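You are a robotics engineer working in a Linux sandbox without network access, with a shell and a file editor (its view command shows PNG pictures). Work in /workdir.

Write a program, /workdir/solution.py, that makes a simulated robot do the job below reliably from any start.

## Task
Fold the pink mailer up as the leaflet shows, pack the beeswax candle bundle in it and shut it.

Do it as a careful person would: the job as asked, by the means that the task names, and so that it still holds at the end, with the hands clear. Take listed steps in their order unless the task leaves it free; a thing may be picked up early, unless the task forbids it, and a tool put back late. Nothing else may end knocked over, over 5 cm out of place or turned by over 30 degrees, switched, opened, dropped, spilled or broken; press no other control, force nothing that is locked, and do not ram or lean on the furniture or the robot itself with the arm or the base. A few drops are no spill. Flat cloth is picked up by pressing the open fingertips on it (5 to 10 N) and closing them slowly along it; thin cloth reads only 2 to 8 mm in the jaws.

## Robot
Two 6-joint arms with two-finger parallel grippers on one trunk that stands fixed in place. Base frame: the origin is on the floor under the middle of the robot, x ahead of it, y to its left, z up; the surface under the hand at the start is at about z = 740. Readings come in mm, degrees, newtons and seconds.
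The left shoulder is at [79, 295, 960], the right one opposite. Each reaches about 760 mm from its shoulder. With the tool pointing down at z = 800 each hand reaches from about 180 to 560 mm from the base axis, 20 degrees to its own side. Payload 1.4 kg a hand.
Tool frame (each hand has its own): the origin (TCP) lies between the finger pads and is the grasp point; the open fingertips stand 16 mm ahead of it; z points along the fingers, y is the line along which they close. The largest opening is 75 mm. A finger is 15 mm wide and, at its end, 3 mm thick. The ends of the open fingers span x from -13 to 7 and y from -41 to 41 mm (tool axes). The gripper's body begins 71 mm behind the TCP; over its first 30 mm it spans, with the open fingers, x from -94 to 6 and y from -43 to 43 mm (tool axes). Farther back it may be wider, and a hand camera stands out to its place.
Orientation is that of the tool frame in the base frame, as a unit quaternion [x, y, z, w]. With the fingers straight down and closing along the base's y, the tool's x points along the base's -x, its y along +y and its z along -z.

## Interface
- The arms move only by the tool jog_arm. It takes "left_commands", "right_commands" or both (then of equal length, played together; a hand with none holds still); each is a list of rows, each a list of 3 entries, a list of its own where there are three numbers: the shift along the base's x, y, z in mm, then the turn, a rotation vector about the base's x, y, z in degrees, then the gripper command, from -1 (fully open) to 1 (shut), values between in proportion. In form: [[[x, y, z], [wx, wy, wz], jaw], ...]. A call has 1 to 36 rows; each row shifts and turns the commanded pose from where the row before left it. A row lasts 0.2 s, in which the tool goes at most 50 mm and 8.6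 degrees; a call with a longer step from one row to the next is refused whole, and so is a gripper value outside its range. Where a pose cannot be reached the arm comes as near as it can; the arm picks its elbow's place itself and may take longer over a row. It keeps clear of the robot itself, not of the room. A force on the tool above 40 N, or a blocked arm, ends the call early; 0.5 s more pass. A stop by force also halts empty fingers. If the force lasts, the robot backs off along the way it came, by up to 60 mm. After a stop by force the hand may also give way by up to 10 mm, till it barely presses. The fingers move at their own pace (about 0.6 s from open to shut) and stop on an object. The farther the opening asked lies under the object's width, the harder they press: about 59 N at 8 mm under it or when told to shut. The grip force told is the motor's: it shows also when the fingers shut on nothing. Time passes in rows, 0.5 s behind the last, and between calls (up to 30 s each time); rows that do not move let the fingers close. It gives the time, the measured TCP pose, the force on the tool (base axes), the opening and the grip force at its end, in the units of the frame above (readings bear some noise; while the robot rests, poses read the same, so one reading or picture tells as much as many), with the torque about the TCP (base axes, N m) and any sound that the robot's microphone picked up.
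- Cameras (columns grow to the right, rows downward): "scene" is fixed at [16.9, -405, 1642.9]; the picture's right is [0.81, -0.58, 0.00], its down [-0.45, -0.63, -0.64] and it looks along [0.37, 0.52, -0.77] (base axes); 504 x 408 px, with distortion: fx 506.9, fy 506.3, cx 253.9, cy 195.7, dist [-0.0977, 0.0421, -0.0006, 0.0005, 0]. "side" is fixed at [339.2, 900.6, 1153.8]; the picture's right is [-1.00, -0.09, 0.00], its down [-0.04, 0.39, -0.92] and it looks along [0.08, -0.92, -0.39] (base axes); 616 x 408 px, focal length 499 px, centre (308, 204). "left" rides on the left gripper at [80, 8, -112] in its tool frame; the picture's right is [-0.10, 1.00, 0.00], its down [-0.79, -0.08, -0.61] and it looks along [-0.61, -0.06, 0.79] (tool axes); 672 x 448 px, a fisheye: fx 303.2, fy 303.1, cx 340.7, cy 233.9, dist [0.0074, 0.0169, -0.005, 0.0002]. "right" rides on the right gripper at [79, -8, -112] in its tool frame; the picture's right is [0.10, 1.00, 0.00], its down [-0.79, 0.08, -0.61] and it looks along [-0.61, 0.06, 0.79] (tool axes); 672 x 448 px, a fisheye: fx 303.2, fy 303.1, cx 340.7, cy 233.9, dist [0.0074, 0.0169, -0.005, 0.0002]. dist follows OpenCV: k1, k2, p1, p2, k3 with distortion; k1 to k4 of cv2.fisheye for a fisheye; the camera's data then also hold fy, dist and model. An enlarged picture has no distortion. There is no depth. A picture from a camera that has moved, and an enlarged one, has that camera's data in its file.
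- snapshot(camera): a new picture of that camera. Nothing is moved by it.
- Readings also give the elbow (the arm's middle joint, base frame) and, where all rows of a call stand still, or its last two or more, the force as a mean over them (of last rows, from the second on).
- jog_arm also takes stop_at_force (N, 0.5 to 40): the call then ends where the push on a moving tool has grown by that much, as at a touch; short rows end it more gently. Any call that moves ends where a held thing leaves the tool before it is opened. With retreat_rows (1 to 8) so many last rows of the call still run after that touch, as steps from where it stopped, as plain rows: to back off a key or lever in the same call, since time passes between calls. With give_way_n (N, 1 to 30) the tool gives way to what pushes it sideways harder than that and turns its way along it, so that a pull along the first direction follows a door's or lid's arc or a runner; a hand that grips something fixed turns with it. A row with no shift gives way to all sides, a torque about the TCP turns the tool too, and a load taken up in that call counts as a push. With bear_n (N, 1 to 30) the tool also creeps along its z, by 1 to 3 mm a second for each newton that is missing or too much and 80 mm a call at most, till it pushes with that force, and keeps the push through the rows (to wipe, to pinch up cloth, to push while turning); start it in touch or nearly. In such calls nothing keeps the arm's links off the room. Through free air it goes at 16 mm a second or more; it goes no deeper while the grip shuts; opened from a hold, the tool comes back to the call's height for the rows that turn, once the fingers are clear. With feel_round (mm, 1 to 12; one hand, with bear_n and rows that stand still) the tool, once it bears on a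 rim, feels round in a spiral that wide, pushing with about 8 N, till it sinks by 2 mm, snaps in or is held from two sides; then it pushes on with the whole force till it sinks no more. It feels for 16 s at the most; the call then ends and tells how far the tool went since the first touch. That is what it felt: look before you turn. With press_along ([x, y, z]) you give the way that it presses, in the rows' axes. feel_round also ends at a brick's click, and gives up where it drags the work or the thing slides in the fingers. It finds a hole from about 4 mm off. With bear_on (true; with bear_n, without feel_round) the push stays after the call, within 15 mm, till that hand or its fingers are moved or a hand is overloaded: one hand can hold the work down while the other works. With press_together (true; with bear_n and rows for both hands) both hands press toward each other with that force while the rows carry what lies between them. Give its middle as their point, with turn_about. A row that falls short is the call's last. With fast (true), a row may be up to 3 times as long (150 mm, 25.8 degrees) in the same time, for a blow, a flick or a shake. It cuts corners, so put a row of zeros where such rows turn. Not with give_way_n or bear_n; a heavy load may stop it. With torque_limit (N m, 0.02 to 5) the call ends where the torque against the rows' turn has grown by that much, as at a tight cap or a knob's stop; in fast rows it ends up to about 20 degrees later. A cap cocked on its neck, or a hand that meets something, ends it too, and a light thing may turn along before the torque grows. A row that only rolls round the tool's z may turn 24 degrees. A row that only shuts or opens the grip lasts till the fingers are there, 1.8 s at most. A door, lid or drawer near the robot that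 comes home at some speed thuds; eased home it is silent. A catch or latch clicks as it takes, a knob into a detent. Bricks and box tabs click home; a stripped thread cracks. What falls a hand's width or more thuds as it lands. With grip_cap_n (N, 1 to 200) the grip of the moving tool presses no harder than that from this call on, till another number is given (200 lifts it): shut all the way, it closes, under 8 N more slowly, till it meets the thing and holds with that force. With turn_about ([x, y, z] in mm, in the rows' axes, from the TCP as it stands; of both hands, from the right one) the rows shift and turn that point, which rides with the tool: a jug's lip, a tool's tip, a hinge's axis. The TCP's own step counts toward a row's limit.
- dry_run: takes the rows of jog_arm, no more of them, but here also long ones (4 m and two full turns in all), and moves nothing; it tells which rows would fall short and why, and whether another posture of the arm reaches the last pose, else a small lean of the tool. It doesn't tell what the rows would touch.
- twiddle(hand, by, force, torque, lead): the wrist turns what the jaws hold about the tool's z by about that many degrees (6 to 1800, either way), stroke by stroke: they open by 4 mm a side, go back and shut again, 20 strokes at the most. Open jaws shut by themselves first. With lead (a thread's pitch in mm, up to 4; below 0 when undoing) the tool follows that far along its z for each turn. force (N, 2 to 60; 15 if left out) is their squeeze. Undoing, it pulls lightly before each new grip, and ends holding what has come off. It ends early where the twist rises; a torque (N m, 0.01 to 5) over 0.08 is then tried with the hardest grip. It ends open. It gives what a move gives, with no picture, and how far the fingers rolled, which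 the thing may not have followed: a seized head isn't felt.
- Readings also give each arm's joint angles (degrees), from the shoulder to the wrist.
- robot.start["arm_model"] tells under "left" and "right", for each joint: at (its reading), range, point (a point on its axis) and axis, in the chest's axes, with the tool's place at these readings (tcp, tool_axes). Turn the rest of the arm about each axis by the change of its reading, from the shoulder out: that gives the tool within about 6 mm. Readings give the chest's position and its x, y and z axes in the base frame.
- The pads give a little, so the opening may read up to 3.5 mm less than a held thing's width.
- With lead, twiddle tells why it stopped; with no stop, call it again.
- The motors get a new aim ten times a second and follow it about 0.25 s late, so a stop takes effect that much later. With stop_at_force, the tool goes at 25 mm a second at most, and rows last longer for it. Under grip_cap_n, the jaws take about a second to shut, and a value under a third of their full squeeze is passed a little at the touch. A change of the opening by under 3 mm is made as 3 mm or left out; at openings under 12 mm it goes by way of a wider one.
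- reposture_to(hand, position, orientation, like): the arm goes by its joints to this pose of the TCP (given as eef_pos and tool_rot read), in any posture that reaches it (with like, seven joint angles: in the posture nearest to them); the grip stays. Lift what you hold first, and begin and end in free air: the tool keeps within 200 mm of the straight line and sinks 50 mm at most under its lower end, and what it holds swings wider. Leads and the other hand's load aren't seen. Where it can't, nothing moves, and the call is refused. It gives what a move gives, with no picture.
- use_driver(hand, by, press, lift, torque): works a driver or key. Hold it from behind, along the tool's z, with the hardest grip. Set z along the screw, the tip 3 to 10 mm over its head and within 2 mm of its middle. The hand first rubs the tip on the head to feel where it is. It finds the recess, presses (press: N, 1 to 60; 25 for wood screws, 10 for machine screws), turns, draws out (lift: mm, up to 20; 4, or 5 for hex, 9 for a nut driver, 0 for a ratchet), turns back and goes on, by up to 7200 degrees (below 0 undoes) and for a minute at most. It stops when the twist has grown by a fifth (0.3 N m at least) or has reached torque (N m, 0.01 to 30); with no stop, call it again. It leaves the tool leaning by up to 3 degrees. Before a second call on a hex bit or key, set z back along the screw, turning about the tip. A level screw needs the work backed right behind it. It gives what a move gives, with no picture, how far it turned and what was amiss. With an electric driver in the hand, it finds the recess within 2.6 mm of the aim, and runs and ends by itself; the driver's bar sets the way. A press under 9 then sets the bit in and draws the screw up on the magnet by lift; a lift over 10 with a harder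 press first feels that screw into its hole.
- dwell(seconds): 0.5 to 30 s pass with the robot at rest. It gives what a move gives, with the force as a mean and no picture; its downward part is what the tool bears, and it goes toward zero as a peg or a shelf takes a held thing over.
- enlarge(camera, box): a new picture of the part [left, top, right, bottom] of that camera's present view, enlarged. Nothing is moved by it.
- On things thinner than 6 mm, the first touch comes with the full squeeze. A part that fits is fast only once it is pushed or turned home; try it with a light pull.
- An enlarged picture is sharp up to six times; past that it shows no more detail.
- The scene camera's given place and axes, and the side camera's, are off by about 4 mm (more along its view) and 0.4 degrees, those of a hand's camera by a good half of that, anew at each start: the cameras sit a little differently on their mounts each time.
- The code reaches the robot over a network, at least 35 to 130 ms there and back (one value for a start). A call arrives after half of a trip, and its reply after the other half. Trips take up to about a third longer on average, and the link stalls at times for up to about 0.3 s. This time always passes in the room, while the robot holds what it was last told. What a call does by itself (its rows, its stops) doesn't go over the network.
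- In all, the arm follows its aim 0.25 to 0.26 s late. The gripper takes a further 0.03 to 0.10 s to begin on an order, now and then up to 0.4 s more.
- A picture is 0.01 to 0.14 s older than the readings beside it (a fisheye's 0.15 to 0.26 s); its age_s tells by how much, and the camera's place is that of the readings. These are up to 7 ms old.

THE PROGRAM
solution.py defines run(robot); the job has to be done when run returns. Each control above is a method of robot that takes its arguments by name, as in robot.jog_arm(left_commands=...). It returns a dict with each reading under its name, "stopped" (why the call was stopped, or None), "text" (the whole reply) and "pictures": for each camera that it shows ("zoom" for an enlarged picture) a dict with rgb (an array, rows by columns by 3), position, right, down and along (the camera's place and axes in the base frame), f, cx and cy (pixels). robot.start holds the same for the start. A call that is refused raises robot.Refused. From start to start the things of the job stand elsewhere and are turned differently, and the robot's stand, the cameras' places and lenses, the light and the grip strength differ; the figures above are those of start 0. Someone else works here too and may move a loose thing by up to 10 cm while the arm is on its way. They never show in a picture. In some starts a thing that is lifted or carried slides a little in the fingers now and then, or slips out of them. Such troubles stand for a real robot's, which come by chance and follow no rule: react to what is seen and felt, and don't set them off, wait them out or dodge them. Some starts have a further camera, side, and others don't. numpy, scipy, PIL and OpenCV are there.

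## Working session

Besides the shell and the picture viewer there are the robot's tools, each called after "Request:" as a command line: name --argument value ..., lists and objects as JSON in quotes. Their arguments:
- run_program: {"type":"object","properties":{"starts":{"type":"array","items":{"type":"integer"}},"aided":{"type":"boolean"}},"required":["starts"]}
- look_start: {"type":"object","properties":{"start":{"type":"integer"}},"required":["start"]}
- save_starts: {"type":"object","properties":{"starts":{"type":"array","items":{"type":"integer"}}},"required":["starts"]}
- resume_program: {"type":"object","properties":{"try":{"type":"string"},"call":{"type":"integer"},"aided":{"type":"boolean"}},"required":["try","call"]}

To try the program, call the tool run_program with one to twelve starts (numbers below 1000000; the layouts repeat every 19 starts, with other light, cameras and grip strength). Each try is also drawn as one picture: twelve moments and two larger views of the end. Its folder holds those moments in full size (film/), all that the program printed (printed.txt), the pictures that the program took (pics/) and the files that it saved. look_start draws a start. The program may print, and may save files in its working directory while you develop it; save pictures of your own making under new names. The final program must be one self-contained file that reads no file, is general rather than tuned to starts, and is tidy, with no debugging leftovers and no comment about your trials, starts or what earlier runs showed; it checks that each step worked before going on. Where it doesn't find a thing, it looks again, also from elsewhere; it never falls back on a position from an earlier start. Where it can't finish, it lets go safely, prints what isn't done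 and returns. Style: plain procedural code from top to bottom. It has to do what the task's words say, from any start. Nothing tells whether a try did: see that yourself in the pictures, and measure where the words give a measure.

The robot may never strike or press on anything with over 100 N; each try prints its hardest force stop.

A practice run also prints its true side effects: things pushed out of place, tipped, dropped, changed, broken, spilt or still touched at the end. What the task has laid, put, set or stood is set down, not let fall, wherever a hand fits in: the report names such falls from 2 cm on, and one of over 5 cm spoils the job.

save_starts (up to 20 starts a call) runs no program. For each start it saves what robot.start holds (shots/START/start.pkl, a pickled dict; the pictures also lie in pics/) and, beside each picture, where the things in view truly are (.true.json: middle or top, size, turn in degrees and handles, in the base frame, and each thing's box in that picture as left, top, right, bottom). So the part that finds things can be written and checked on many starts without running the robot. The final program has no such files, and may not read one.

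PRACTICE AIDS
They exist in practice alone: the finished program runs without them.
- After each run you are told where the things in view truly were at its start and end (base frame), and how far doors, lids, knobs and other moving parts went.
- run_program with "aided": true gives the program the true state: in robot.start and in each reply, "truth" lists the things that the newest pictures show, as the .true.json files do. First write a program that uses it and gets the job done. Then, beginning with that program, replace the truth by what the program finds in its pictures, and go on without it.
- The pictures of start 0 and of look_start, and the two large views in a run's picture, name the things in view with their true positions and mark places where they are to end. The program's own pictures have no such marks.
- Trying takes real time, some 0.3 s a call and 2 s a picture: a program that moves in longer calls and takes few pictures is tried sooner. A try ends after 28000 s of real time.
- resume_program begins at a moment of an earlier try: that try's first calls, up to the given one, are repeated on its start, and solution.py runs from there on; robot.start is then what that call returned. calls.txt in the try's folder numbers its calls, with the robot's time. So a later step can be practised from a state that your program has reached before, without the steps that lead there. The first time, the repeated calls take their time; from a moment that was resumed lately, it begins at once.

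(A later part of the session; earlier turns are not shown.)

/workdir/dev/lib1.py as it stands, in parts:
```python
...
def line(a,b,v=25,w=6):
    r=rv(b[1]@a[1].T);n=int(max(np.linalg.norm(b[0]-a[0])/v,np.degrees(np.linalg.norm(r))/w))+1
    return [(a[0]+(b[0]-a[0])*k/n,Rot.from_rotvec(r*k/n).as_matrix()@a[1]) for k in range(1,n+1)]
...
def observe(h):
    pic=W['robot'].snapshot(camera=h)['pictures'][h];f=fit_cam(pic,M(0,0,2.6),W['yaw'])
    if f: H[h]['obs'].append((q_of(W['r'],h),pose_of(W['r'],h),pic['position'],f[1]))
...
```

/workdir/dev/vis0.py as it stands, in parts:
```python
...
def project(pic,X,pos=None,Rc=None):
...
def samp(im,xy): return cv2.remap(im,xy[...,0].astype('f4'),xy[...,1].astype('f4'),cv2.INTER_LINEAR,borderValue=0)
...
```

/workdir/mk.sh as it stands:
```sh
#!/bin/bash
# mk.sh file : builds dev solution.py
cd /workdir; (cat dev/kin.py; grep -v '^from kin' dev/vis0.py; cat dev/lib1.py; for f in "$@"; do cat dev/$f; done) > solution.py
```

```bash
cd /workdir; cat runs/008*/printed.txt
```

```text
cal left 4 [ 0.4 -0.4  1.1  0.4  1.  -0.3 -0.7 -2.   1.5  0.1 -0.1  0.   6.2 -1.3  0. ] res 1.17
unreachable right [378.4  57.7 854.3] 6.4 [46.1 75.  10.1 88.  90.  25.1]
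unreachable right [383.8  80.6 850. ] 21.3 [47.5 75.9 10.1 88.  90.  24.5]
unreachable right [383.8  80.6 850. ] 21.3 [47.5 75.9 10.1 88.  90.  24.5]
unreachable right [384.9  81.5 841.3] 345.7 [ 48.  118.    2.   88.   90.4  19.6]
unreachable right [383.4  79.5 840.4] 345.7 [ 48.6 118.    2.   88.   91.   15.1]
unreachable right [381.9  77.6 839.4] 345.7 [ 49.1 118.    2.   88.   91.3  10.3]
unreachable right [380.4  75.6 838.5] 345.7 [ 49.6 118.    2.   88.   91.5   5.5]
unreachable right [378.9  73.7 837.5] 345.8 [ 50.  118.    2.   88.   91.6   0.6]
unreachable right [377.4  71.7 836.6] 346.0 [ 50.4 118.    2.   88.   91.5  -4.2]
unreachable right [375.9  69.7 835.7] 346.3 [ 50.8 118.    2.   88.   91.3  -9.2]
unreachable right [374.4  67.8 834.7] 346.7 [ 51.1 118.    2.   88.   91.  -14.1]
unreachable right [372.8  65.8 833.8] 347.2 [ 51.3 118.    2.   88.   90.5 -19.1]
unreachable right [371.3  63.9 832.8] 347.8 [ 51.5 118.    2.   88.   90.  -24.2]
unreachable right [369.8  61.9 831.9] 348.6 [ 51.7 118.    2.   88.   89.2 -29.3]
unreachable right [368.3  59.9 830.9] 349.4 [ 51.7 118.    2.   88.   88.4 -34.4]
unreachable right [366.8  58.  830. ] 350.3 [ 51.7 118.    2.   88.   87.4 -39.7]
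unreachable right [366.8  58.  830. ] 350.6 [ 51.4 118.    2.   88.   86.4 -40.7]
  !! 25.4 stopped in row 7 (right hand): the arm was blocked (hand on something outside); the commanded pose is now the measured one ['stops so far: 1', 'stopped in row 7 (right hand): the arm was blocked (hand on something outside); the commanded pose is now the measured one']
unreachable right [294.3 -34.6 566.2] 17.1 [ 50.5 118.    2.   88.   85.7 -35.9]
unreachable right [300.  -28.2 578.6] 34.0 [ 49.7 118.    2.   88.   85.1 -31.1]
unreachable right [305.7 -21.8 591.1] 50.8 [ 48.9 118.    2.   88.   84.7 -26.1]
unreachable right [311.5 -15.4 603.5] 67.6 [ 48.2 118.    2.   88.   84.4 -21.1]
unreachable right [317.2  -9.  616. ] 84.3 [ 47.6 118.    2.   88.   84.3 -16. ]
unreachable right [323.   -2.6 628.4] 100.9 [ 47.  118.    2.   88.   84.3 -10.8]
unreachable right [328.7   3.8 640.9] 117.5 [ 46.6 118.    2.   88.   84.5  -5.6]
unreachable right [334.5  10.2 653.3] 134.1 [ 46.2 118.    2.   88.   84.9  -0.2]
unreachable right [340.2  16.5 665.8] 150.6 [ 46.  118.    2.   88.   85.4   5.1]
unreachable right [345.9  22.9 678.2] 167.2 [ 45.8 118.    2.   88.   86.2  10.6]
unreachable right [351.7  29.3 690.7] 183.7 [ 45.7 118.    2.   88.   87.1  16. ]
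unreachable right [357.4  35.7 703.1] 200.2 [ 45.7 118.    2.   88.   88.2  21.6]
unreachable right [363.2  42.1 715.5] 216.7 [ 45.7 118.    2.   88.   89.6  27.1]
unreachable right [368.9  48.5 728. ] 233.1 [ 45.9 118.    2.   88.   91.1  32.8]
unreachable right [374.7  54.9 740.4] 249.3 [ 46.2 118.    2.   88.   92.7  38.4]
unreachable right [380.4  61.3 752.9] 265.4 [ 46.5 118.    2.   88.   94.5  44.2]
unreachable right [386.1  67.7 765.3] 281.3 [ 46.9 118.    2.   88.   96.5  50. ]
unreachable right [391.9  74.1 777.8] 296.8 [ 47.5 118.    2.   88.   98.6  55.8]
unreachable right [397.6  80.4 790.2] 312.0 [ 48.  118.    2.   88.  100.9  61.8]
unreachable right [403.4  86.8 802.7] 326.7 [ 48.7 118.    2.   88.  103.2  67.8]
unreachable right [409.1  93.2 815.1] 340.9 [ 49.4 118.    2.   88.  105.6  73.9]
unreachable right [414.9  99.6 827.6] 354.4 [ 50.1 118.    2.   88.  108.1  80.2]
unreachable right [420.6 106.  840. ] 367.3 [ 50.9 118.    2.   88.  110.5  86.5]
unreachable right [420.6 106.  840. ] 367.1 [ 50.9 118.    2.   88.  111.   86.7]
  !! 28.4 None ['right hand out of reach, approached as far as the arm can: row 11 (row 11: joint 4 at its end (1 is at the shoulder); short by 3.0 mm and 3.0 degrees)', 'stops so far: 1']
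unreachable right [320.3 -22.  559.5] 28.5 [ 50.3 118.    2.   88.  110.3  81.2]
unreachable right [328.  -17.1 581.7] 56.8 [ 49.5 118.    2.   88.  109.3  75.8]
unreachable right [335.8 -12.2 603.9] 84.7 [ 48.6 118.    2.   88.  107.9  70.3]
unreachable right [343.6  -7.3 626.1] 112.1 [ 47.6 118.    2.   88.  106.1  65. ]
unreachable right [351.3  -2.4 648.2] 138.9 [ 46.6 118.    2.   88.  104.   59.7]
unreachable right [359.1   2.5 670.4] 165.0 [ 45.5 118.    2.   88.  101.5  54.5]
unreachable right [366.9   7.4 692.6] 190.2 [ 44.3 118.    2.   88.   98.7  49.5]
unreachable right [374.6  12.3 714.8] 214.6 [ 43.1 118.    2.   88.   95.6  44.5]
unreachable right [382.4  17.2 736.9] 238.0 [ 41.8 118.    2.   88.   92.2  39.7]
unreachable right [390.2  22.1 759.1] 260.5 [ 40.5 118.    2.   88.   88.6  35. ]
unreachable right [398.   27.  781.3] 282.0 [ 39.2 118.    2.   88.   84.8  30.5]
unreachable right [405.7  31.9 803.5] 302.4 [ 37.9 118.    2.   88.   80.8  25.9]
unreachable right [413.5  36.8 825.6] 321.9 [ 36.7 118.    2.   88.   76.6  21.5]
unreachable right [421.3  41.7 847.8] 340.4 [ 35.5 118.    2.   88.   72.4  17.1]
unreachable right [429.   46.6 870. ] 358.0 [ 34.3 118.    2.   88.   68.   12.7]
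unreachable right [429.   46.6 870. ] 357.3 [ 34.2 118.    2.   88.   67.5  12.7]
  !! 29.4 None ['right hand out of reach, approached as far as the arm can: row 1 (row 1: joint 4 at its end (1 is at the shoulder); short by 2.0 mm and 4.0 degrees)', 'stops so far: 1']
cal right 4 [ 1.7 -2.   5.1 -6.5  0.8  1.9  4.5 -8.2 -2.8  0.3  0.1  0.2 -3.   3.6  2.1] res 2.65
[29s] start:  | box [ 3.5 10.6  2. ] yaw 2 tilt 0
unreachable right [312.3 -17.  583. ] 24.5 [ 33.7 118.    2.   88.   66.9  13.3]
unreachable right [323.7 -10.2 602.7] 49.0 [ 33.2 118.    2.   88.   66.3  13.9]
unreachable right [335.1  -3.3 622.4] 73.4 [ 32.8 118.    2.   88.   65.7  14.6]
unreachable right [346.5   3.5 642.2] 97.9 [ 32.3 118.    2.   88.   65.1  15.3]
unreachable right [357.8  10.3 661.9] 122.3 [ 31.9 118.    2.   88.   64.6  16. ]
unreachable right [369.2  17.1 681.6] 146.7 [ 31.6 118.    2.   88.   64.   16.8]
unreachable right [380.6  23.9 701.4] 171.1 [ 31.2 118.    2.   88.   63.5  17.7]
unreachable right [392.   30.7 721.1] 195.6 [ 30.9 118.    2.   88.   63.   18.6]
unreachable right [403.4  37.5 740.8] 220.1 [ 30.6 118.    2.   88.   62.5  19.6]
unreachable right [414.8  44.3 760.5] 244.6 [ 30.4 118.    2.   88.   62.   20.6]
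unreachable right [426.1  51.1 780.3] 269.1 [ 30.1 118.    2.   88.   61.6  21.7]
unreachable right [437.5  57.9 800. ] 293.8 [ 29.9 118.    2.   88.   61.2  22.8]
unreachable right [437.5  57.9 800. ] 293.9 [ 29.9 118.    2.   88.   61.3  22.9]
  !! 31.0 None ['right hand out of reach, approached as far as the arm can: row 4 (row 4: joint 4 at its end (1 is at the shoulder); short by 4.0 mm and 1.0 degrees)', 'stops so far: 1']
  !! 33.0 None ['stops so far: 1']
unreachable right [320.  -15.  581.4] 11.2 [ 29.9 118.    2.   88.   61.3  23. ]
unreachable right [325.3 -11.7 589. ] 22.4 [ 29.9 118.    2.   88.   61.3  23. ]
unreachable right [330.7  -8.4 596.6] 33.7 [ 29.9 118.    2.   88.   61.3  23. ]
unreachable right [336.   -5.  604.1] 44.9 [ 29.9 118.    2.   88.   61.3  23. ]
unreachable right [341.4  -1.7 611.7] 56.1 [ 29.9 118.    2.   88.   61.3  23. ]
unreachable right [346.7   1.6 619.3] 67.2 [ 29.9 118.    2.   88.   61.3  23. ]
unreachable right [352.    4.9 626.9] 78.4 [ 29.9 118.    2.   88.   61.3  23.1]
unreachable right [357.4   8.2 634.4] 89.6 [ 29.9 118.    2.   88.   61.3  23.1]
unreachable right [362.7  11.5 642. ] 100.7 [ 29.9 118.    2.   88.   61.3  23.1]
unreachable right [368.1  14.8 649.6] 111.9 [ 29.9 118.    2.   88.   61.3  23.1]
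unreachable right [373.4  18.1 657.1] 123.0 [ 29.9 118.    2.   88.   61.3  23.1]
unreachable right [378.8  21.5 664.7] 134.2 [ 29.9 118.    2.   88.   61.3  23.1]
unreachable right [384.1  24.8 672.3] 145.3 [ 29.9 118.    2.   88.   61.3  23.2]
unreachable right [389.4  28.1 679.9] 156.4 [ 29.9 118.    2.   88.   61.4  23.2]
unreachable right [394.8  31.4 687.4] 167.5 [ 29.9 118.    2.   88.   61.4  23.2]
unreachable right [400.1  34.7 695. ] 178.7 [ 29.9 118.    2.   88.   61.4  23.2]
unreachable right [405.5  38.  702.6] 189.8 [ 29.9 118.    2.   88.   61.4  23.2]
unreachable right [410.8  41.3 710.1] 200.9 [ 29.9 118.    2.   88.   61.4  23.3]
unreachable right [416.1  44.6 717.7] 211.9 [ 29.9 118.    2.   88.   61.4  23.3]
unreachable right [421.5  48.  725.3] 223.0 [ 29.9 118.    2.   88.   61.4  23.3]
unreachable right [426.8  51.3 732.9] 234.1 [ 29.9 118.    2.   88.   61.4  23.3]
unreachable right [432.2  54.6 740.4] 245.2 [ 29.9 118.    2.   88.   61.4  23.3]
unreachable right [437.5  57.9 748. ] 256.2 [ 29.9 118.    2.   88.   61.4  23.4]
unreachable right [437.5  57.9 748. ] 256.2 [ 29.9 118.    2.   88.   61.4  23.4]
  !! 38.5 None ['stops so far: 1']
    right aim [ 128.2 -102.3 -166.3] err [-48.4  22.1 173.4] F [ 1.6 -3.8  1.5] w 0.0
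unreachable right [328.3  -9.8 592.6] 28.4 [ 29.9 118.    2.   88.   61.4  23.4]
unreachable right [341.9  -1.3 611.5] 56.7 [ 29.9 118.    2.   88.   61.4  23.4]
unreachable right [355.6   7.1 630.4] 85.0 [ 29.9 118.    2.   88.   61.4  23.4]
unreachable right [369.3  15.6 649.4] 113.2 [ 29.9 118.    2.   88.   61.4  23.4]
unreachable right [382.9  24.  668.3] 141.4 [ 29.9 118.    2.   88.   61.4  23.4]
unreachable right [396.6  32.5 687.2] 169.5 [ 29.9 118.    2.   88.   61.4  23.4]
unreachable right [410.2  41.  706.1] 197.6 [ 29.9 118.    2.   88.   61.4  23.4]
unreachable right [423.9  49.4 725.1] 225.6 [ 29.9 118.    2.   88.   61.5  23.4]
unreachable right [437.5  57.9 744. ] 253.6 [ 29.9 118.    2.   88.   61.5  23.4]
unreachable right [437.5  57.9 744. ] 253.6 [ 29.9 118.    2.   88.   61.5  23.4]
  !! 41.1 None ['stops so far: 1']
    right aim [ 128.2 -102.3 -166.3] err [-47.3  21.8 171.7] F [ 3.7 -5.4  1.1] w 0.0
unreachable right [328.3  -9.8 592.1] 28.1 [ 29.9 118.    2.   88.   61.5  23.4]
unreachable right [341.9  -1.3 610.6] 56.1 [ 29.9 118.    2.   88.   61.5  23.4]
unreachable right [355.6   7.1 629.1] 84.1 [ 29.9 118.    2.   88.   61.5  23.4]
unreachable right [369.3  15.6 647.6] 112.0 [ 29.9 118.    2.   88.   61.5  23.4]
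unreachable right [382.9  24.  666.1] 139.9 [ 29.9 118.    2.   88.   61.5  23.4]
unreachable right [396.6  32.5 684.6] 167.7 [ 29.9 118.    2.   88.   61.5  23.4]
unreachable right [410.2  41.  703. ] 195.5 [ 29.9 118.    2.   88.   61.5  23.4]
unreachable right [423.9  49.4 721.5] 223.2 [ 29.9 118.    2.   88.   61.5  23.4]
unreachable right [437.5  57.9 740. ] 250.9 [ 29.9 118.    2.   88.   61.5  23.4]
unreachable right [437.5  57.9 740. ] 250.9 [ 29.9 118.    2.   88.   61.5  23.4]
  !! 43.8 None ['stops so far: 1']
    right aim [ 128.2 -102.3 -166.4] err [-47.3  21.8 171.7] F [ 3.5 -3.9  1.6] w 0.0
unreachable right [328.3  -9.8 591.7] 27.8 [ 29.9 118.    2.   88.   61.5  23.4]
unreachable right [341.9  -1.3 609.7] 55.5 [ 29.9 118.    2.   88.   61.5  23.4]
unreachable right [355.6   7.1 627.8] 83.2 [ 29.9 118.    2.   88.   61.5  23.4]
unreachable right [369.3  15.6 645.8] 110.9 [ 29.9 118.    2.   88.   61.5  23.4]
unreachable right [382.9  24.1 663.8] 138.4 [ 29.9 118.    2.   88.   61.5  23.4]
unreachable right [396.6  32.5 681.9] 166.0 [ 29.9 118.    2.   88.   61.5  23.4]
unreachable right [410.2  41.  699.9] 193.5 [ 29.9 118.    2.   88.   61.5  23.4]
unreachable right [423.9  49.4 718. ] 220.9 [ 30.  118.    2.   88.   61.5  23.4]
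unreachable right [437.5  57.9 736. ] 248.3 [ 30.  118.    2.   88.   61.5  23.4]
unreachable right [437.5  57.9 736. ] 248.3 [ 30.  118.    2.   88.   61.5  23.4]
  !! 46.5 None ['stops so far: 1']
    right aim [ 128.2 -102.3 -166.4] err [-47.4  21.9 171.3] F [ 3.8 -3.4  0.7] w 0.0
unreachable right [328.3  -9.8 591.2] 27.5 [ 30.  118.    2.   88.   61.5  23.4]
unreachable right [341.9  -1.3 608.8] 55.0 [ 29.9 118.    2.   88.   61.5  23.5]
unreachable right [355.6   7.1 626.4] 82.4 [ 29.9 118.    2.   88.   61.5  23.5]
unreachable right [369.3  15.6 644. ] 109.7 [ 29.9 118.    2.   88.   61.5  23.5]
unreachable right [382.9  24.1 661.6] 137.0 [ 29.9 118.    2.   88.   61.5  23.5]
unreachable right [396.6  32.5 679.2] 164.2 [ 30.  118.    2.   88.   61.5  23.5]
unreachable right [410.2  41.  696.8] 191.4 [ 30.  118.    2.   88.   61.5  23.5]
unreachable right [423.9  49.4 714.4] 218.6 [ 30.  118.    2.   88.   61.5  23.5]
unreachable right [437.5  57.9 732. ] 245.7 [ 30.  118.    2.   88.   61.5  23.5]
unreachable right [437.5  57.9 732. ] 245.7 [ 30.  118.    2.   88.   61.5  23.5]
  !! 49.1 None ['stops so far: 1']
    right aim [ 128.2 -102.3 -166.4] err [-47.4  21.9 171.3] F [ 2.8 -4.   1.6] w 0.0
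unreachable right [328.3  -9.8 590.8] 27.2 [ 30.  118.    2.   88.   61.5  23.5]
unreachable right [341.9  -1.3 607.9] 54.4 [ 30.  118.    2.   88.   61.5  23.5]
unreachable right [355.6   7.1 625.1] 81.5 [ 30.  118.    2.   88.   61.5  23.5]
unreachable right [369.3  15.6 642.2] 108.6 [ 30.  118.    2.   88.   61.5  23.5]
unreachable right [382.9  24.1 659.4] 135.6 [ 30.  118.    2.   88.   61.5  23.5]
unreachable right [396.6  32.5 676.5] 162.5 [ 30.  118.    2.   88.   61.5  23.5]
unreachable right [410.2  41.  693.7] 189.5 [ 30.  118.    2.   88.   61.5  23.5]
unreachable right [423.9  49.4 710.8] 216.3 [ 30.  118.    2.   88.   61.5  23.5]
unreachable right [437.5  57.9 728. ] 243.2 [ 30.  118.    2.   88.   61.5  23.5]
unreachable right [437.5  57.9 728. ] 243.2 [ 30.  118.    2.   88.   61.5  23.5]
  !! 51.7 None ['stops so far: 1']
    right aim [ 128.2 -102.3 -166.4] err [-46.3  22.5 170.7] F [ 0.4 -0.6  0.6] w 0.0
unreachable left [272.  173.1 828.6] 21.5 [ 33.4 -20.8 157.4  23.6 103.5 118. ]
unreachable left [272.2 155.7 820. ] 66.7 [ 40.7 -16.  157.6  20.3 107.6 118. ]
unreachable left [272.2 155.7 820. ] 66.7 [ 40.7 -16.  157.6  20.3 107.6 118. ]
  !! 54.9 None ['left hand out of reach, approached as far as the arm can: row 13 (row 13: joint 6 at its end (1 is at the shoulder); short by 5.0 mm and 0.0 degrees)', 'stops so far: 1']
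unreachable left [261.2 158.1 804.8] 9.5 [ 40.7 -13.4 159.   16.3 107.6 118. ]
unreachable left [263.  157.7 795.3] 19.1 [ 40.7 -10.5 160.3  12.1 107.6 118. ]
unreachable left [264.9 157.3 785.9] 28.6 [ 40.7  -7.3 161.5   7.7 107.6 118. ]
unreachable left [266.7 156.9 776.4] 38.1 [ 40.7  -3.8 162.5   3.2 107.6 118. ]
unreachable left [268.5 156.5 766.9] 47.6 [ 40.7   0.  163.4  -1.6 107.6 118. ]
unreachable left [270.3 156.1 757.5] 57.2 [ 40.7   4.1 164.2  -6.4 107.6 118. ]
unreachable left [272.2 155.7 748. ] 66.7 [ 40.7   8.5 164.7 -11.3 107.6 118. ]
unreachable left [272.2 155.7 748. ] 66.7 [ 40.7   8.5 164.7 -11.3 107.6 118. ]
  !! 57.1 None ['stops so far: 1']
    left aim [ -54.6 -132.3    2.3] err [-18.4   9.4   1.9] F [ 0.3 -0.3  3.1] w 0.0
unreachable left [262.6 157.8 742.7] 16.7 [ 40.7   8.9 164.7 -11.8 107.6 118. ]
unreachable left [265.8 157.1 743.1] 33.3 [ 40.7   9.4 164.8 -12.3 107.6 118. ]
unreachable left [269.  156.4 743.6] 50.0 [ 40.7   9.8 164.8 -12.8 107.6 118. ]
< truncated lines 183-219 >
...3.1 -16.4 106.6 118. ]
  !! 65.1 None ['stops so far: 2, the hardest at 42 N']
    left aim [ -53.1 -116.3   -6.8] err [-21.1  -3.9   7.2] F [-2.  -4.7 10. ] w 0.0
[65s] :  | box [ 6.9 13.2  2. ] yaw 3 tilt 0
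unreachable left [277.8 159.1 734. ] 8.6 [ 37.3  14.3 163.  -16.4 106.6 118. ]
unreachable left [280.3 158.9 734.8] 17.2 [ 37.1  14.3 162.9 -16.4 106.5 118. ]
unreachable left [282.7 158.8 735.6] 25.8 [ 37.   14.4 162.8 -16.5 106.5 118. ]
unreachable left [285.1 158.6 736.4] 34.5 [ 36.8  14.4 162.7 -16.5 106.4 118. ]
unreachable left [287.6 158.4 737.2] 43.1 [ 36.7  14.5 162.6 -16.5 106.4 118. ]
unreachable left [290.  158.2 738. ] 51.8 [ 36.5  14.6 162.5 -16.5 106.3 118. ]
unreachable left [290.  158.2 738. ] 51.8 [ 36.5  14.6 162.5 -16.5 106.3 118. ]
  !! 67.1 None ['stops so far: 2, the hardest at 42 N']
    left aim [ -52.8 -111.7   -6.6] err [-21.8  -8.2   6.7] F [-3.6 -7.5 15.1] w 0.0
[67s] :  | box [ 6.9 13.2  2. ] yaw 3 tilt 0
unreachable left [282.8 159.4 734.4] 9.7 [ 36.4  14.6 162.4 -16.5 106.3 118. ]
unreachable left [285.6 159.3 735.3] 19.5 [ 36.2  14.7 162.3 -16.5 106.2 118. ]
unreachable left [288.4 159.1 736.2] 29.2 [ 36.   14.8 162.2 -16.5 106.2 118. ]
unreachable left [291.2 158.9 737.1] 39.0 [ 35.8  14.8 162.  -16.5 106.1 118. ]
unreachable left [294.  158.8 738. ] 48.8 [ 35.7  14.9 161.9 -16.5 106.1 118. ]
unreachable left [294.  158.8 738. ] 48.8 [ 35.7  14.9 161.9 -16.5 106.1 118. ]
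  !! 68.9 None ['stops so far: 2, the hardest at 42 N']
    left aim [ -52.5 -107.2   -6.3] err [-22.  -12.3   6.4] F [ -7.5 -12.4  23.3] w 0.0
[69s] :  | box [ 6.9 13.2  2. ] yaw 3 tilt 0
unreachable left [288.3 159.6 736.1] 15.7 [ 35.5  14.6 161.8 -16.  106.  118. ]
unreachable left [292.1 159.3 738.6] 31.5 [ 35.4  14.2 161.7 -15.6 106.  118. ]
unreachable left [295.9 159.  741. ] 47.3 [ 35.3  13.9 161.5 -15.2 105.9 118. ]
unreachable left [296.1 159.1 744.7] 47.2 [ 35.2  12.5 161.4 -13.6 105.9 118. ]
unreachable left [296.6 159.1 748.3] 46.8 [ 35.1  11.1 161.2 -12.1 105.9 118. ]
unreachable left [296.6 159.1 748.3] 46.8 [ 35.1  11.1 161.2 -12.1 105.9 118. ]
  !! 70.8 None ['stops so far: 2, the hardest at 42 N']
    left aim [ -52.3 -104.2    4.2] err [-17.1  -3.1  11.8] F [ 1.  -0.6 -3.4] w 0.0
[71s] 10:  | box [ 6.9 13.2  2. ] yaw 3 tilt 0
unreachable left [290.5 159.8 745.5] 15.6 [ 35.1  11.1 161.2 -12.1 105.9 118. ]
unreachable left [293.5 159.5 746.9] 31.2 [ 35.1  11.1 161.2 -12.1 105.9 118. ]
unreachable left [296.6 159.1 748.3] 46.8 [ 35.1  11.1 161.2 -12.1 105.9 118. ]
unreachable left [297.4 159.2 751.9] 46.2 [ 35.    9.8 160.9 -10.6 105.8 118. ]
unreachable left [298.4 159.4 755.4] 45.4 [ 34.7   8.6 160.6  -9.1 105.8 118. ]
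unreachable left [298.4 159.4 755.4] 45.4 [ 34.7   8.6 160.6  -9.1 105.8 118. ]
  !! 72.6 None ['stops so far: 2, the hardest at 42 N']
    left aim [ -52.1 -102.1   11.3] err [-18.4  -3.1  11.7] F [ 0.1 -1.2 -4.4] w 0.0
[73s] 20:  | box [ 6.9 13.2  2. ] yaw 3 tilt 0
unreachable left [292.6 160.2 754. ] 10.8 [ 34.6   8.1 160.4  -8.4 105.7 118. ]
unreachable left [295.6 160.1 756.7] 21.6 [ 34.4   7.6 160.2  -7.8 105.7 118. ]
unreachable left [298.5 160.  759.3] 32.4 [ 34.3   7.1 160.   -7.1 105.6 118. ]
unreachable left [301.5 159.8 762. ] 43.2 [ 34.1   6.6 159.8  -6.4 105.6 118. ]
unreachable left [303.5 160.1 765.1] 41.8 [ 33.7   5.7 159.3  -5.2 105.4 118. ]
unreachable left [305.7 160.4 768. ] 40.3 [ 33.3   5.  158.7  -4.1 105.3 118. ]
unreachable left [305.7 160.4 768. ] 40.3 [ 33.3   5.  158.7  -4.1 105.3 118. ]
  !! 74.6 None ['stops so far: 2, the hardest at 42 N']
    left aim [-51.7 -93.9  24.4] err [-19.8  -2.7  11.5] F [ 1.7 -0.1 -4.1] w 0.0
[75s] 40:  | box [ 6.9 13.2  2. ] yaw 3 tilt 0
unreachable left [301.1 161.1 766.6] 9.2 [ 33.    4.8 158.5  -3.7 105.2 118. ]
unreachable left [304.3 161.1 768.8] 18.4 [ 32.8   4.5 158.2  -3.2 105.1 118. ]
unreachable left [307.5 161.1 771. ] 27.6 [ 32.5   4.3 157.9  -2.7 105.  118. ]
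unreachable left [310.8 161.1 773.2] 36.8 [ 32.3   4.1 157.6  -2.3 105.  118. ]
unreachable left [313.7 161.6 775.4] 35.0 [ 31.8   3.8 157.   -1.5 104.8 118. ]
unreachable left [316.7 162.  777.4] 33.0 [ 31.2   3.6 156.3  -0.9 104.6 118. ]
unreachable left [316.7 162.  777.4] 33.0 [ 31.2   3.6 156.3  -0.9 104.6 118. ]
  !! 76.6 None ['stops so far: 2, the hardest at 42 N']
    left aim [-51.1 -81.3  34.4] err [-20.4  -2.9  11.3] F [ 0.1 -0.  -3.1] w 0.0
[77s] 60:  | box [ 6.9 13.2  2. ] yaw 3 tilt 0
unreachable left [314.3 162.6 776. ] 4.9 [ 30.7   3.8 155.8  -0.6 104.4 118. ]
unreachable left [318.3 162.9 777.6] 9.8 [ 30.2   3.9 155.3  -0.3 104.3 118. ]
unreachable left [322.3 163.2 779.2] 14.7 [ 29.8   4.  154.8  -0.1 104.1 118. ]
unreachable left [326.3 163.6 780.8] 19.8 [ 29.3   4.1 154.3   0.2 104.  118. ]
unreachable left [330.3 163.9 782.4] 24.8 [ 28.9   4.3 153.7   0.5 103.8 118. ]
unreachable left [333.9 164.4 782.8] 22.8 [ 28.3   4.7 153.1   0.6 103.6 118. ]
unreachable left [337.5 164.9 783. ] 20.8 [ 27.7   5.2 152.4   0.6 103.4 118. ]
unreachable left [337.5 164.9 783. ] 20.8 [ 27.7   5.2 152.4   0.6 103.4 118. ]
  !! 78.8 None ['stops so far: 2, the hardest at 42 N']
    left aim [-50.5 -58.   41.1] err [-24.7  -6.6   3.8] F [-0.1 -3.5  0.5] w 0.0
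[79s] 90:  | box [ 6.9 13.2  2. ] yaw 3 tilt 0
unreachable left [330.3 163.9 782.4] 24.8 [ 28.9   4.3 153.7   0.5 103.8 118. ]
unreachable left [333.9 164.4 782.8] 22.8 [ 28.3   4.7 153.1   0.6 103.6 118. ]
unreachable left [337.5 164.9 783. ] 20.8 [ 27.7   5.2 152.4   0.6 103.4 118. ]
unreachable left [337.5 164.9 783. ] 20.8 [ 27.7   5.2 152.4   0.6 103.4 118. ]
  !! 80.3 None ['stops so far: 2, the hardest at 42 N']
    left aim [-50.5 -58.   41.1] err [-24.7  -7.1   3.8] F [-0.8 -4.1  0.9] w 0.0
[80s] 90:  | box [ 6.9 13.2  2. ] yaw 3 tilt 0
unreachable left [337.5 164.9 783. ] 20.8 [ 27.7   5.2 152.4   0.6 103.4 118. ]
unreachable left [333.6 164.4 782.8] 23.0 [ 28.3   4.7 153.1   0.6 103.6 118. ]
unreachable left [329.7 163.8 782.2] 25.2 [ 29.    4.2 153.8   0.5 103.8 118. ]
unreachable left [325.8 163.3 781.3] 27.4 [ 29.6   3.9 154.6   0.3 104.1 118. ]
unreachable left [322.1 162.7 780. ] 29.7 [ 30.3   3.7 155.3  -0.1 104.3 118. ]
unreachable left [318.5 162.2 778.3] 31.9 [ 30.9   3.6 156.   -0.6 104.5 118. ]
unreachable left [315.  161.8 776.3] 34.1 [ 31.5   3.7 156.7  -1.2 104.7 118. ]
unreachable left [311.8 161.3 774. ] 36.2 [ 32.1   4.  157.4  -2.  104.9 118. ]
unreachable left [308.8 160.9 771.4] 38.2 [ 32.7   4.4 158.   -2.9 105.1 118. ]
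unreachable left [306.1 160.5 768.5] 40.0 [ 33.2   4.9 158.6  -3.9 105.3 118. ]
unreachable left [303.6 160.1 765.4] 41.7 [ 33.7   5.7 159.2  -5.1 105.4 118. ]
unreachable left [301.5 159.8 762. ] 43.2 [ 34.1   6.6 159.8  -6.4 105.6 118. ]
unreachable left [301.5 159.8 762. ] 43.2 [ 34.1   6.6 159.8  -6.4 105.6 118. ]
  !! 83.5 None ['stops so far: 2, the hardest at 42 N']
[84s] released:  | box [ 6.9 13.2  2. ] yaw 3 tilt 0
[89s] 5s:  | box [ 6.9 13.2  2. ] yaw 3 tilt 0
unreachable left [297.2 161.  760.9] 2.5 [ 33.5   6.2 159.1  -5.6 105.4 118. ]
unreachable left [301.4 161.3 763.5] 5.0 [ 32.8   5.8 158.5  -4.8 105.1 118. ]
unreachable left [305.5 161.7 766.2] 7.6 [ 32.2   5.5 157.9  -4.  104.9 118. ]
unreachable left [309.6 162.1 768.9] 10.3 [ 31.6   5.3 157.2  -3.2 104.7 118. ]
unreachable left [313.8 162.4 771.6] 13.1 [ 31.    5.  156.5  -2.5 104.5 118. ]
unreachable left [317.9 162.8 774.3] 15.9 [ 30.4   4.8 155.8  -1.7 104.3 118. ]
unreachable left [322.  163.2 777. ] 18.8 [ 29.9   4.6 155.1  -1.  104.2 118. ]
unreachable left [326.2 163.5 779.7] 21.8 [ 29.4   4.4 154.4  -0.2 104.  118. ]
unreachable left [330.3 163.9 782.4] 24.8 [ 28.9   4.3 153.7   0.5 103.8 118. ]
unreachable left [333.9 164.4 782.8] 22.8 [ 28.3   4.7 153.1   0.6 103.6 118. ]
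unreachable left [337.5 164.9 783. ] 20.8 [ 27.7   5.2 152.4   0.6 103.4 118. ]
unreachable left [341.1 165.4 782.8] 18.9 [ 27.1   5.8 151.8   0.4 103.2 118. ]
unreachable left [344.7 166.  782.4] 17.0 [ 26.6   6.5 151.2   0.2 103.  118. ]
unreachable left [348.3 166.5 781.6] 15.2 [ 26.1   7.3 150.7  -0.1 102.8 118. ]
unreachable left [351.7 166.9 780.5] 13.5 [ 25.6   8.1 150.1  -0.5 102.6 118. ]
unreachable left [351.7 166.9 780.5] 13.5 [ 25.6   8.1 150.1  -0.5 102.6 118. ]
  !! 92.9 None ['stops so far: 2, the hardest at 42 N']
    left aim [-50.2 -42.3  39.2] err [-25.8  -8.7   2.1] F [-1.  -4.1  1.5] w 0.0
[93s] 110:  | box [ 6.9 13.2  2. ] yaw 3 tilt 0
unreachable left [351.7 166.9 780.5] 13.5 [ 25.6   8.1 150.1  -0.5 102.6 118. ]
unreachable left [348.  166.4 781.7] 15.4 [ 26.1   7.2 150.7  -0.  102.8 118. ]
unreachable left [344.1 165.9 782.5] 17.4 [ 26.7   6.4 151.3   0.3 103.  118. ]
unreachable left [340.2 165.3 782.9] 19.4 [ 27.3   5.7 152.    0.5 103.2 118. ]
unreachable left [336.2 164.7 783. ] 21.5 [ 27.9   5.  152.7   0.6 103.5 118. ]
unreachable left [332.3 164.2 782.7] 23.7 [ 28.5   4.5 153.4   0.6 103.7 118. ]
unreachable left [328.4 163.6 782. ] 25.9 [ 29.2   4.1 154.1   0.4 103.9 118. ]
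unreachable left [324.5 163.1 780.9] 28.2 [ 29.8   3.8 154.8   0.2 104.1 118. ]
unreachable left [320.9 162.6 779.5] 30.4 [ 30.5   3.6 155.5  -0.2 104.4 118. ]
unreachable left [317.3 162.1 777.7] 32.6 [ 31.1   3.6 156.2  -0.8 104.6 118. ]
unreachable left [313.9 161.6 775.6] 34.8 [ 31.7   3.8 156.9  -1.4 104.8 118. ]
unreachable left [310.8 161.1 773.2] 36.8 [ 32.3   4.1 157.6  -2.3 105.  118. ]
unreachable left [310.8 161.1 773.2] 36.8 [ 32.3   4.1 157.6  -2.3 105.  118. ]
  !! 96.2 None ['stops so far: 2, the hardest at 42 N']
[96s] released:  | box [ 6.9 13.2  2. ] yaw 3 tilt 0
[102s] 5s:  | box [ 6.9 13.2  2. ] yaw 3 tilt 0
unreachable left [308.1 162.  772. ] 4.0 [ 31.7   4.1 157.   -1.8 104.8 118. ]
unreachable left [312.5 162.3 774. ] 8.0 [ 31.1   4.1 156.3  -1.3 104.6 118. ]
unreachable left [317.  162.7 776.1] 12.1 [ 30.5   4.1 155.7  -0.9 104.4 118. ]
unreachable left [321.4 163.1 778.2] 16.3 [ 29.9   4.1 155.1  -0.4 104.2 118. ]
unreachable left [325.9 163.5 780.3] 20.5 [ 29.4   4.2 154.4   0.1 104.  118. ]
unreachable left [330.3 163.9 782.4] 24.8 [ 28.9   4.3 153.7   0.5 103.8 118. ]
unreachable left [334.3 164.5 782.9] 22.6 [ 28.2   4.8 153.    0.6 103.6 118. ]
unreachable left [338.3 165.  783. ] 20.4 [ 27.6   5.4 152.3   0.5 103.3 118. ]
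unreachable left [342.4 165.6 782.7] 18.3 [ 27.    6.1 151.6   0.4 103.1 118. ]
unreachable left [346.3 166.2 782. ] 16.2 [ 26.4   6.8 151.    0.1 102.9 118. ]
unreachable left [350.2 166.7 781. ] 14.3 [ 25.8   7.7 150.3  -0.3 102.7 118. ]
unreachable left [354.  167.3 779.6] 12.5 [ 25.3   8.7 149.8  -0.8 102.5 118. ]
unreachable left [357.6 167.8 777.8] 10.7 [ 24.8   9.7 149.2  -1.3 102.3 118. ]
unreachable left [361.  168.3 775.6] 9.2 [ 24.3  10.7 148.7  -2.  102.2 118. ]
unreachable left [364.3 168.7 773.2] 7.7 [ 23.9  11.8 148.2  -2.7 102.  118. ]
unreachable left [364.3 168.7 773.2] 7.7 [ 23.9  11.8 148.2  -2.7 102.  118. ]
  !! 105.6 None ['stops so far: 2, the hardest at 42 N']
    left aim [-50.1 -28.5  32.5] err [-25.6  -7.8   2.6] F [-0.8 -3.5  2.2] w 0.0
[106s] 130:  | box [ 6.9 13.2  2. ] yaw 3 tilt 0
unreachable left [364.3 168.7 773.2] 7.7 [ 23.9  11.8 148.2  -2.7 102.  118. ]
unreachable left [361.1 168.3 775.6] 9.1 [ 24.3  10.7 148.7  -2.  102.2 118. ]
unreachable left [357.7 167.8 777.7] 10.7 [ 24.7   9.7 149.2  -1.3 102.3 118. ]
unreachable left [354.2 167.3 779.5] 12.4 [ 25.2   8.7 149.7  -0.8 102.5 118. ]
unreachable left [350.5 166.8 780.9] 14.1 [ 25.8   7.8 150.3  -0.3 102.7 118. ]
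unreachable left [346.7 166.2 782. ] 16.0 [ 26.3   6.9 150.9   0.1 102.9 118. ]
unreachable left [342.8 165.7 782.7] 18.0 [ 26.9   6.1 151.5   0.4 103.1 118. ]
unreachable left [338.8 165.1 783. ] 20.1 [ 27.5   5.4 152.2   0.5 103.3 118. ]
unreachable left [334.9 164.6 782.9] 22.3 [ 28.1   4.8 152.9   0.6 103.5 118. ]
unreachable left [331.  164.  782.5] 24.5 [ 28.7   4.3 153.6   0.5 103.8 118. ]
unreachable left [327.1 163.5 781.7] 26.7 [ 29.4   4.  154.3   0.4 104.  118. ]
unreachable left [323.3 162.9 780.5] 28.9 [ 30.    3.7 155.    0.  104.2 118. ]
unreachable left [323.3 162.9 780.5] 28.9 [ 30.    3.7 155.    0.  104.2 118. ]
  !! 108.9 None ['stops so far: 2, the hardest at 42 N']
[109s] released:  | box [ 6.9 13.2  2. ] yaw 3 tilt 0
[114s] 5s:  | box [ 6.9 13.2  2. ] yaw 3 tilt 0
unreachable left [321.9 163.3 779.4] 8.2 [ 29.6   3.9 154.6   0.2 104.1 118. ]
unreachable left [326.1 163.6 780.9] 16.5 [ 29.2   4.1 154.2   0.4 103.9 118. ]
unreachable left [330.3 163.9 782.4] 24.8 [ 28.9   4.3 153.7   0.5 103.8 118. ]
unreachable left [334.5 164.5 782.9] 22.5 [ 28.2   4.8 153.    0.6 103.6 118. ]
unreachable left [338.7 165.1 783. ] 20.2 [ 27.5   5.4 152.2   0.5 103.3 118. ]
unreachable left [343.  165.7 782.6] 18.0 [ 26.9   6.2 151.5   0.3 103.1 118. ]
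unreachable left [347.1 166.3 781.9] 15.8 [ 26.2   7.  150.8   0.  102.9 118. ]
unreachable left [351.2 166.9 780.7] 13.8 [ 25.7   7.9 150.2  -0.4 102.7 118. ]
unreachable left [355.1 167.4 779.1] 11.9 [ 25.1   9.  149.6  -0.9 102.5 118. ]
unreachable left [358.8 168.  777.1] 10.2 [ 24.6  10.  149.   -1.5 102.3 118. ]
unreachable left [362.4 168.5 774.7] 8.6 [ 24.1  11.2 148.5  -2.3 102.1 118. ]
unreachable left [365.6 168.9 772. ] 7.1 [ 23.7  12.3 148.   -3.1 102.  118. ]
unreachable left [368.6 169.3 768.9] 5.8 [ 23.3  13.5 147.6  -3.9 101.8 118. ]
unreachable left [371.2 169.7 765.6] 4.7 [ 23.   14.8 147.3  -4.9 101.7 118. ]
unreachable left [373.5 170.  762. ] 3.7 [ 22.7  16.  147.   -5.9 101.6 118. ]
unreachable left [373.5 170.  762. ] 3.7 [ 22.7  16.  147.   -5.9 101.6 118. ]
  !! 118.3 None ['stops so far: 2, the hardest at 42 N']
    left aim [-50.  -18.4  21.7] err [-24.6  -6.7   4.5] F [-0.2 -3.   3. ] w 0.0
[118s] 150:  | box [ 6.9 13.2  2. ] yaw 3 tilt 0
unreachable left [373.5 170.  762. ] 3.7 [ 22.7  16.  147.   -5.9 101.6 118. ]
unreachable left [371.4 169.7 765.4] 4.6 [ 23.   14.9 147.3  -4.9 101.7 118. ]
unreachable left [369.  169.4 768.5] 5.7 [ 23.3  13.7 147.6  -4.1 101.8 118. ]
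unreachable left [366.2 169.  771.4] 6.9 [ 23.6  12.6 148.   -3.2 101.9 118. ]
unreachable left [363.2 168.6 774. ] 8.2 [ 24.   11.5 148.4  -2.5 102.1 118. ]
unreachable left [360.  168.1 776.3] 9.6 [ 24.4  10.4 148.8  -1.8 102.2 118. ]
unreachable left [356.6 167.6 778.3] 11.2 [ 24.9   9.4 149.4  -1.1 102.4 118. ]
unreachable left [353.  167.1 780. ] 12.9 [ 25.4   8.4 149.9  -0.6 102.6 118. ]
unreachable left [349.2 166.6 781.3] 14.8 [ 25.9   7.5 150.5  -0.2 102.8 118. ]
unreachable left [345.4 166.  782.2] 16.7 [ 26.5   6.6 151.1   0.2 103.  118. ]
unreachable left [341.5 165.5 782.8] 18.7 [ 27.1   5.9 151.8   0.4 103.2 118. ]
unreachable left [337.5 164.9 783. ] 20.8 [ 27.7   5.2 152.4   0.6 103.4 118. ]
unreachable left [337.5 164.9 783. ] 20.8 [ 27.7   5.2 152.4   0.6 103.4 118. ]
  !! 121.5 None ['stops so far: 2, the hardest at 42 N']
[122s] released:  | box [ 6.9 13.2  2. ] yaw 3 tilt 0
[127s] 5s:  | box [ 6.9 13.2  2. ] yaw 3 tilt 0
```

```bash
cd /workdir
cat > dev/top.py <<'E'
import pickle
from vis0 import *
S=0.4
xs=np.arange(900,-50,-1/S);ys=np.arange(600,-600,-1/S)
X=np.stack(np.broadcast_arrays(xs[:,None],ys[None,:],740.),-1).reshape(-1,3)
ims=[]
for i in range(19):
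    s=pickle.load(open(f'../shots/{i}/start.pkl','rb'));p=s['pictures']['scene']
    xy=project(p,X).reshape(len(xs),len(ys),2)
    im=samp(p['rgb'],xy)[...,::-1].copy()
    P=lambda x,y:(int((600-y)*S),int((900-x)*S))
    for x in range(100,800,100): cv2.line(im,P(x,20),P(x,-20),(0,255,255),1)
    for sg in(1,-1): cv2.circle(im,P(60,300*sg),int(480*S),(255,255,0),1)
    cv2.putText(im,str(i),(10,30),0,1,(0,255,255),2);ims.append(im)
ims.append(ims[0]*0)
cv2.imwrite('../m.png',np.vstack([np.hstack(ims[r*4:r*4+4]) for r in range(5)]))
E
cd dev; python3 top.py
```

```text
(no output)
```

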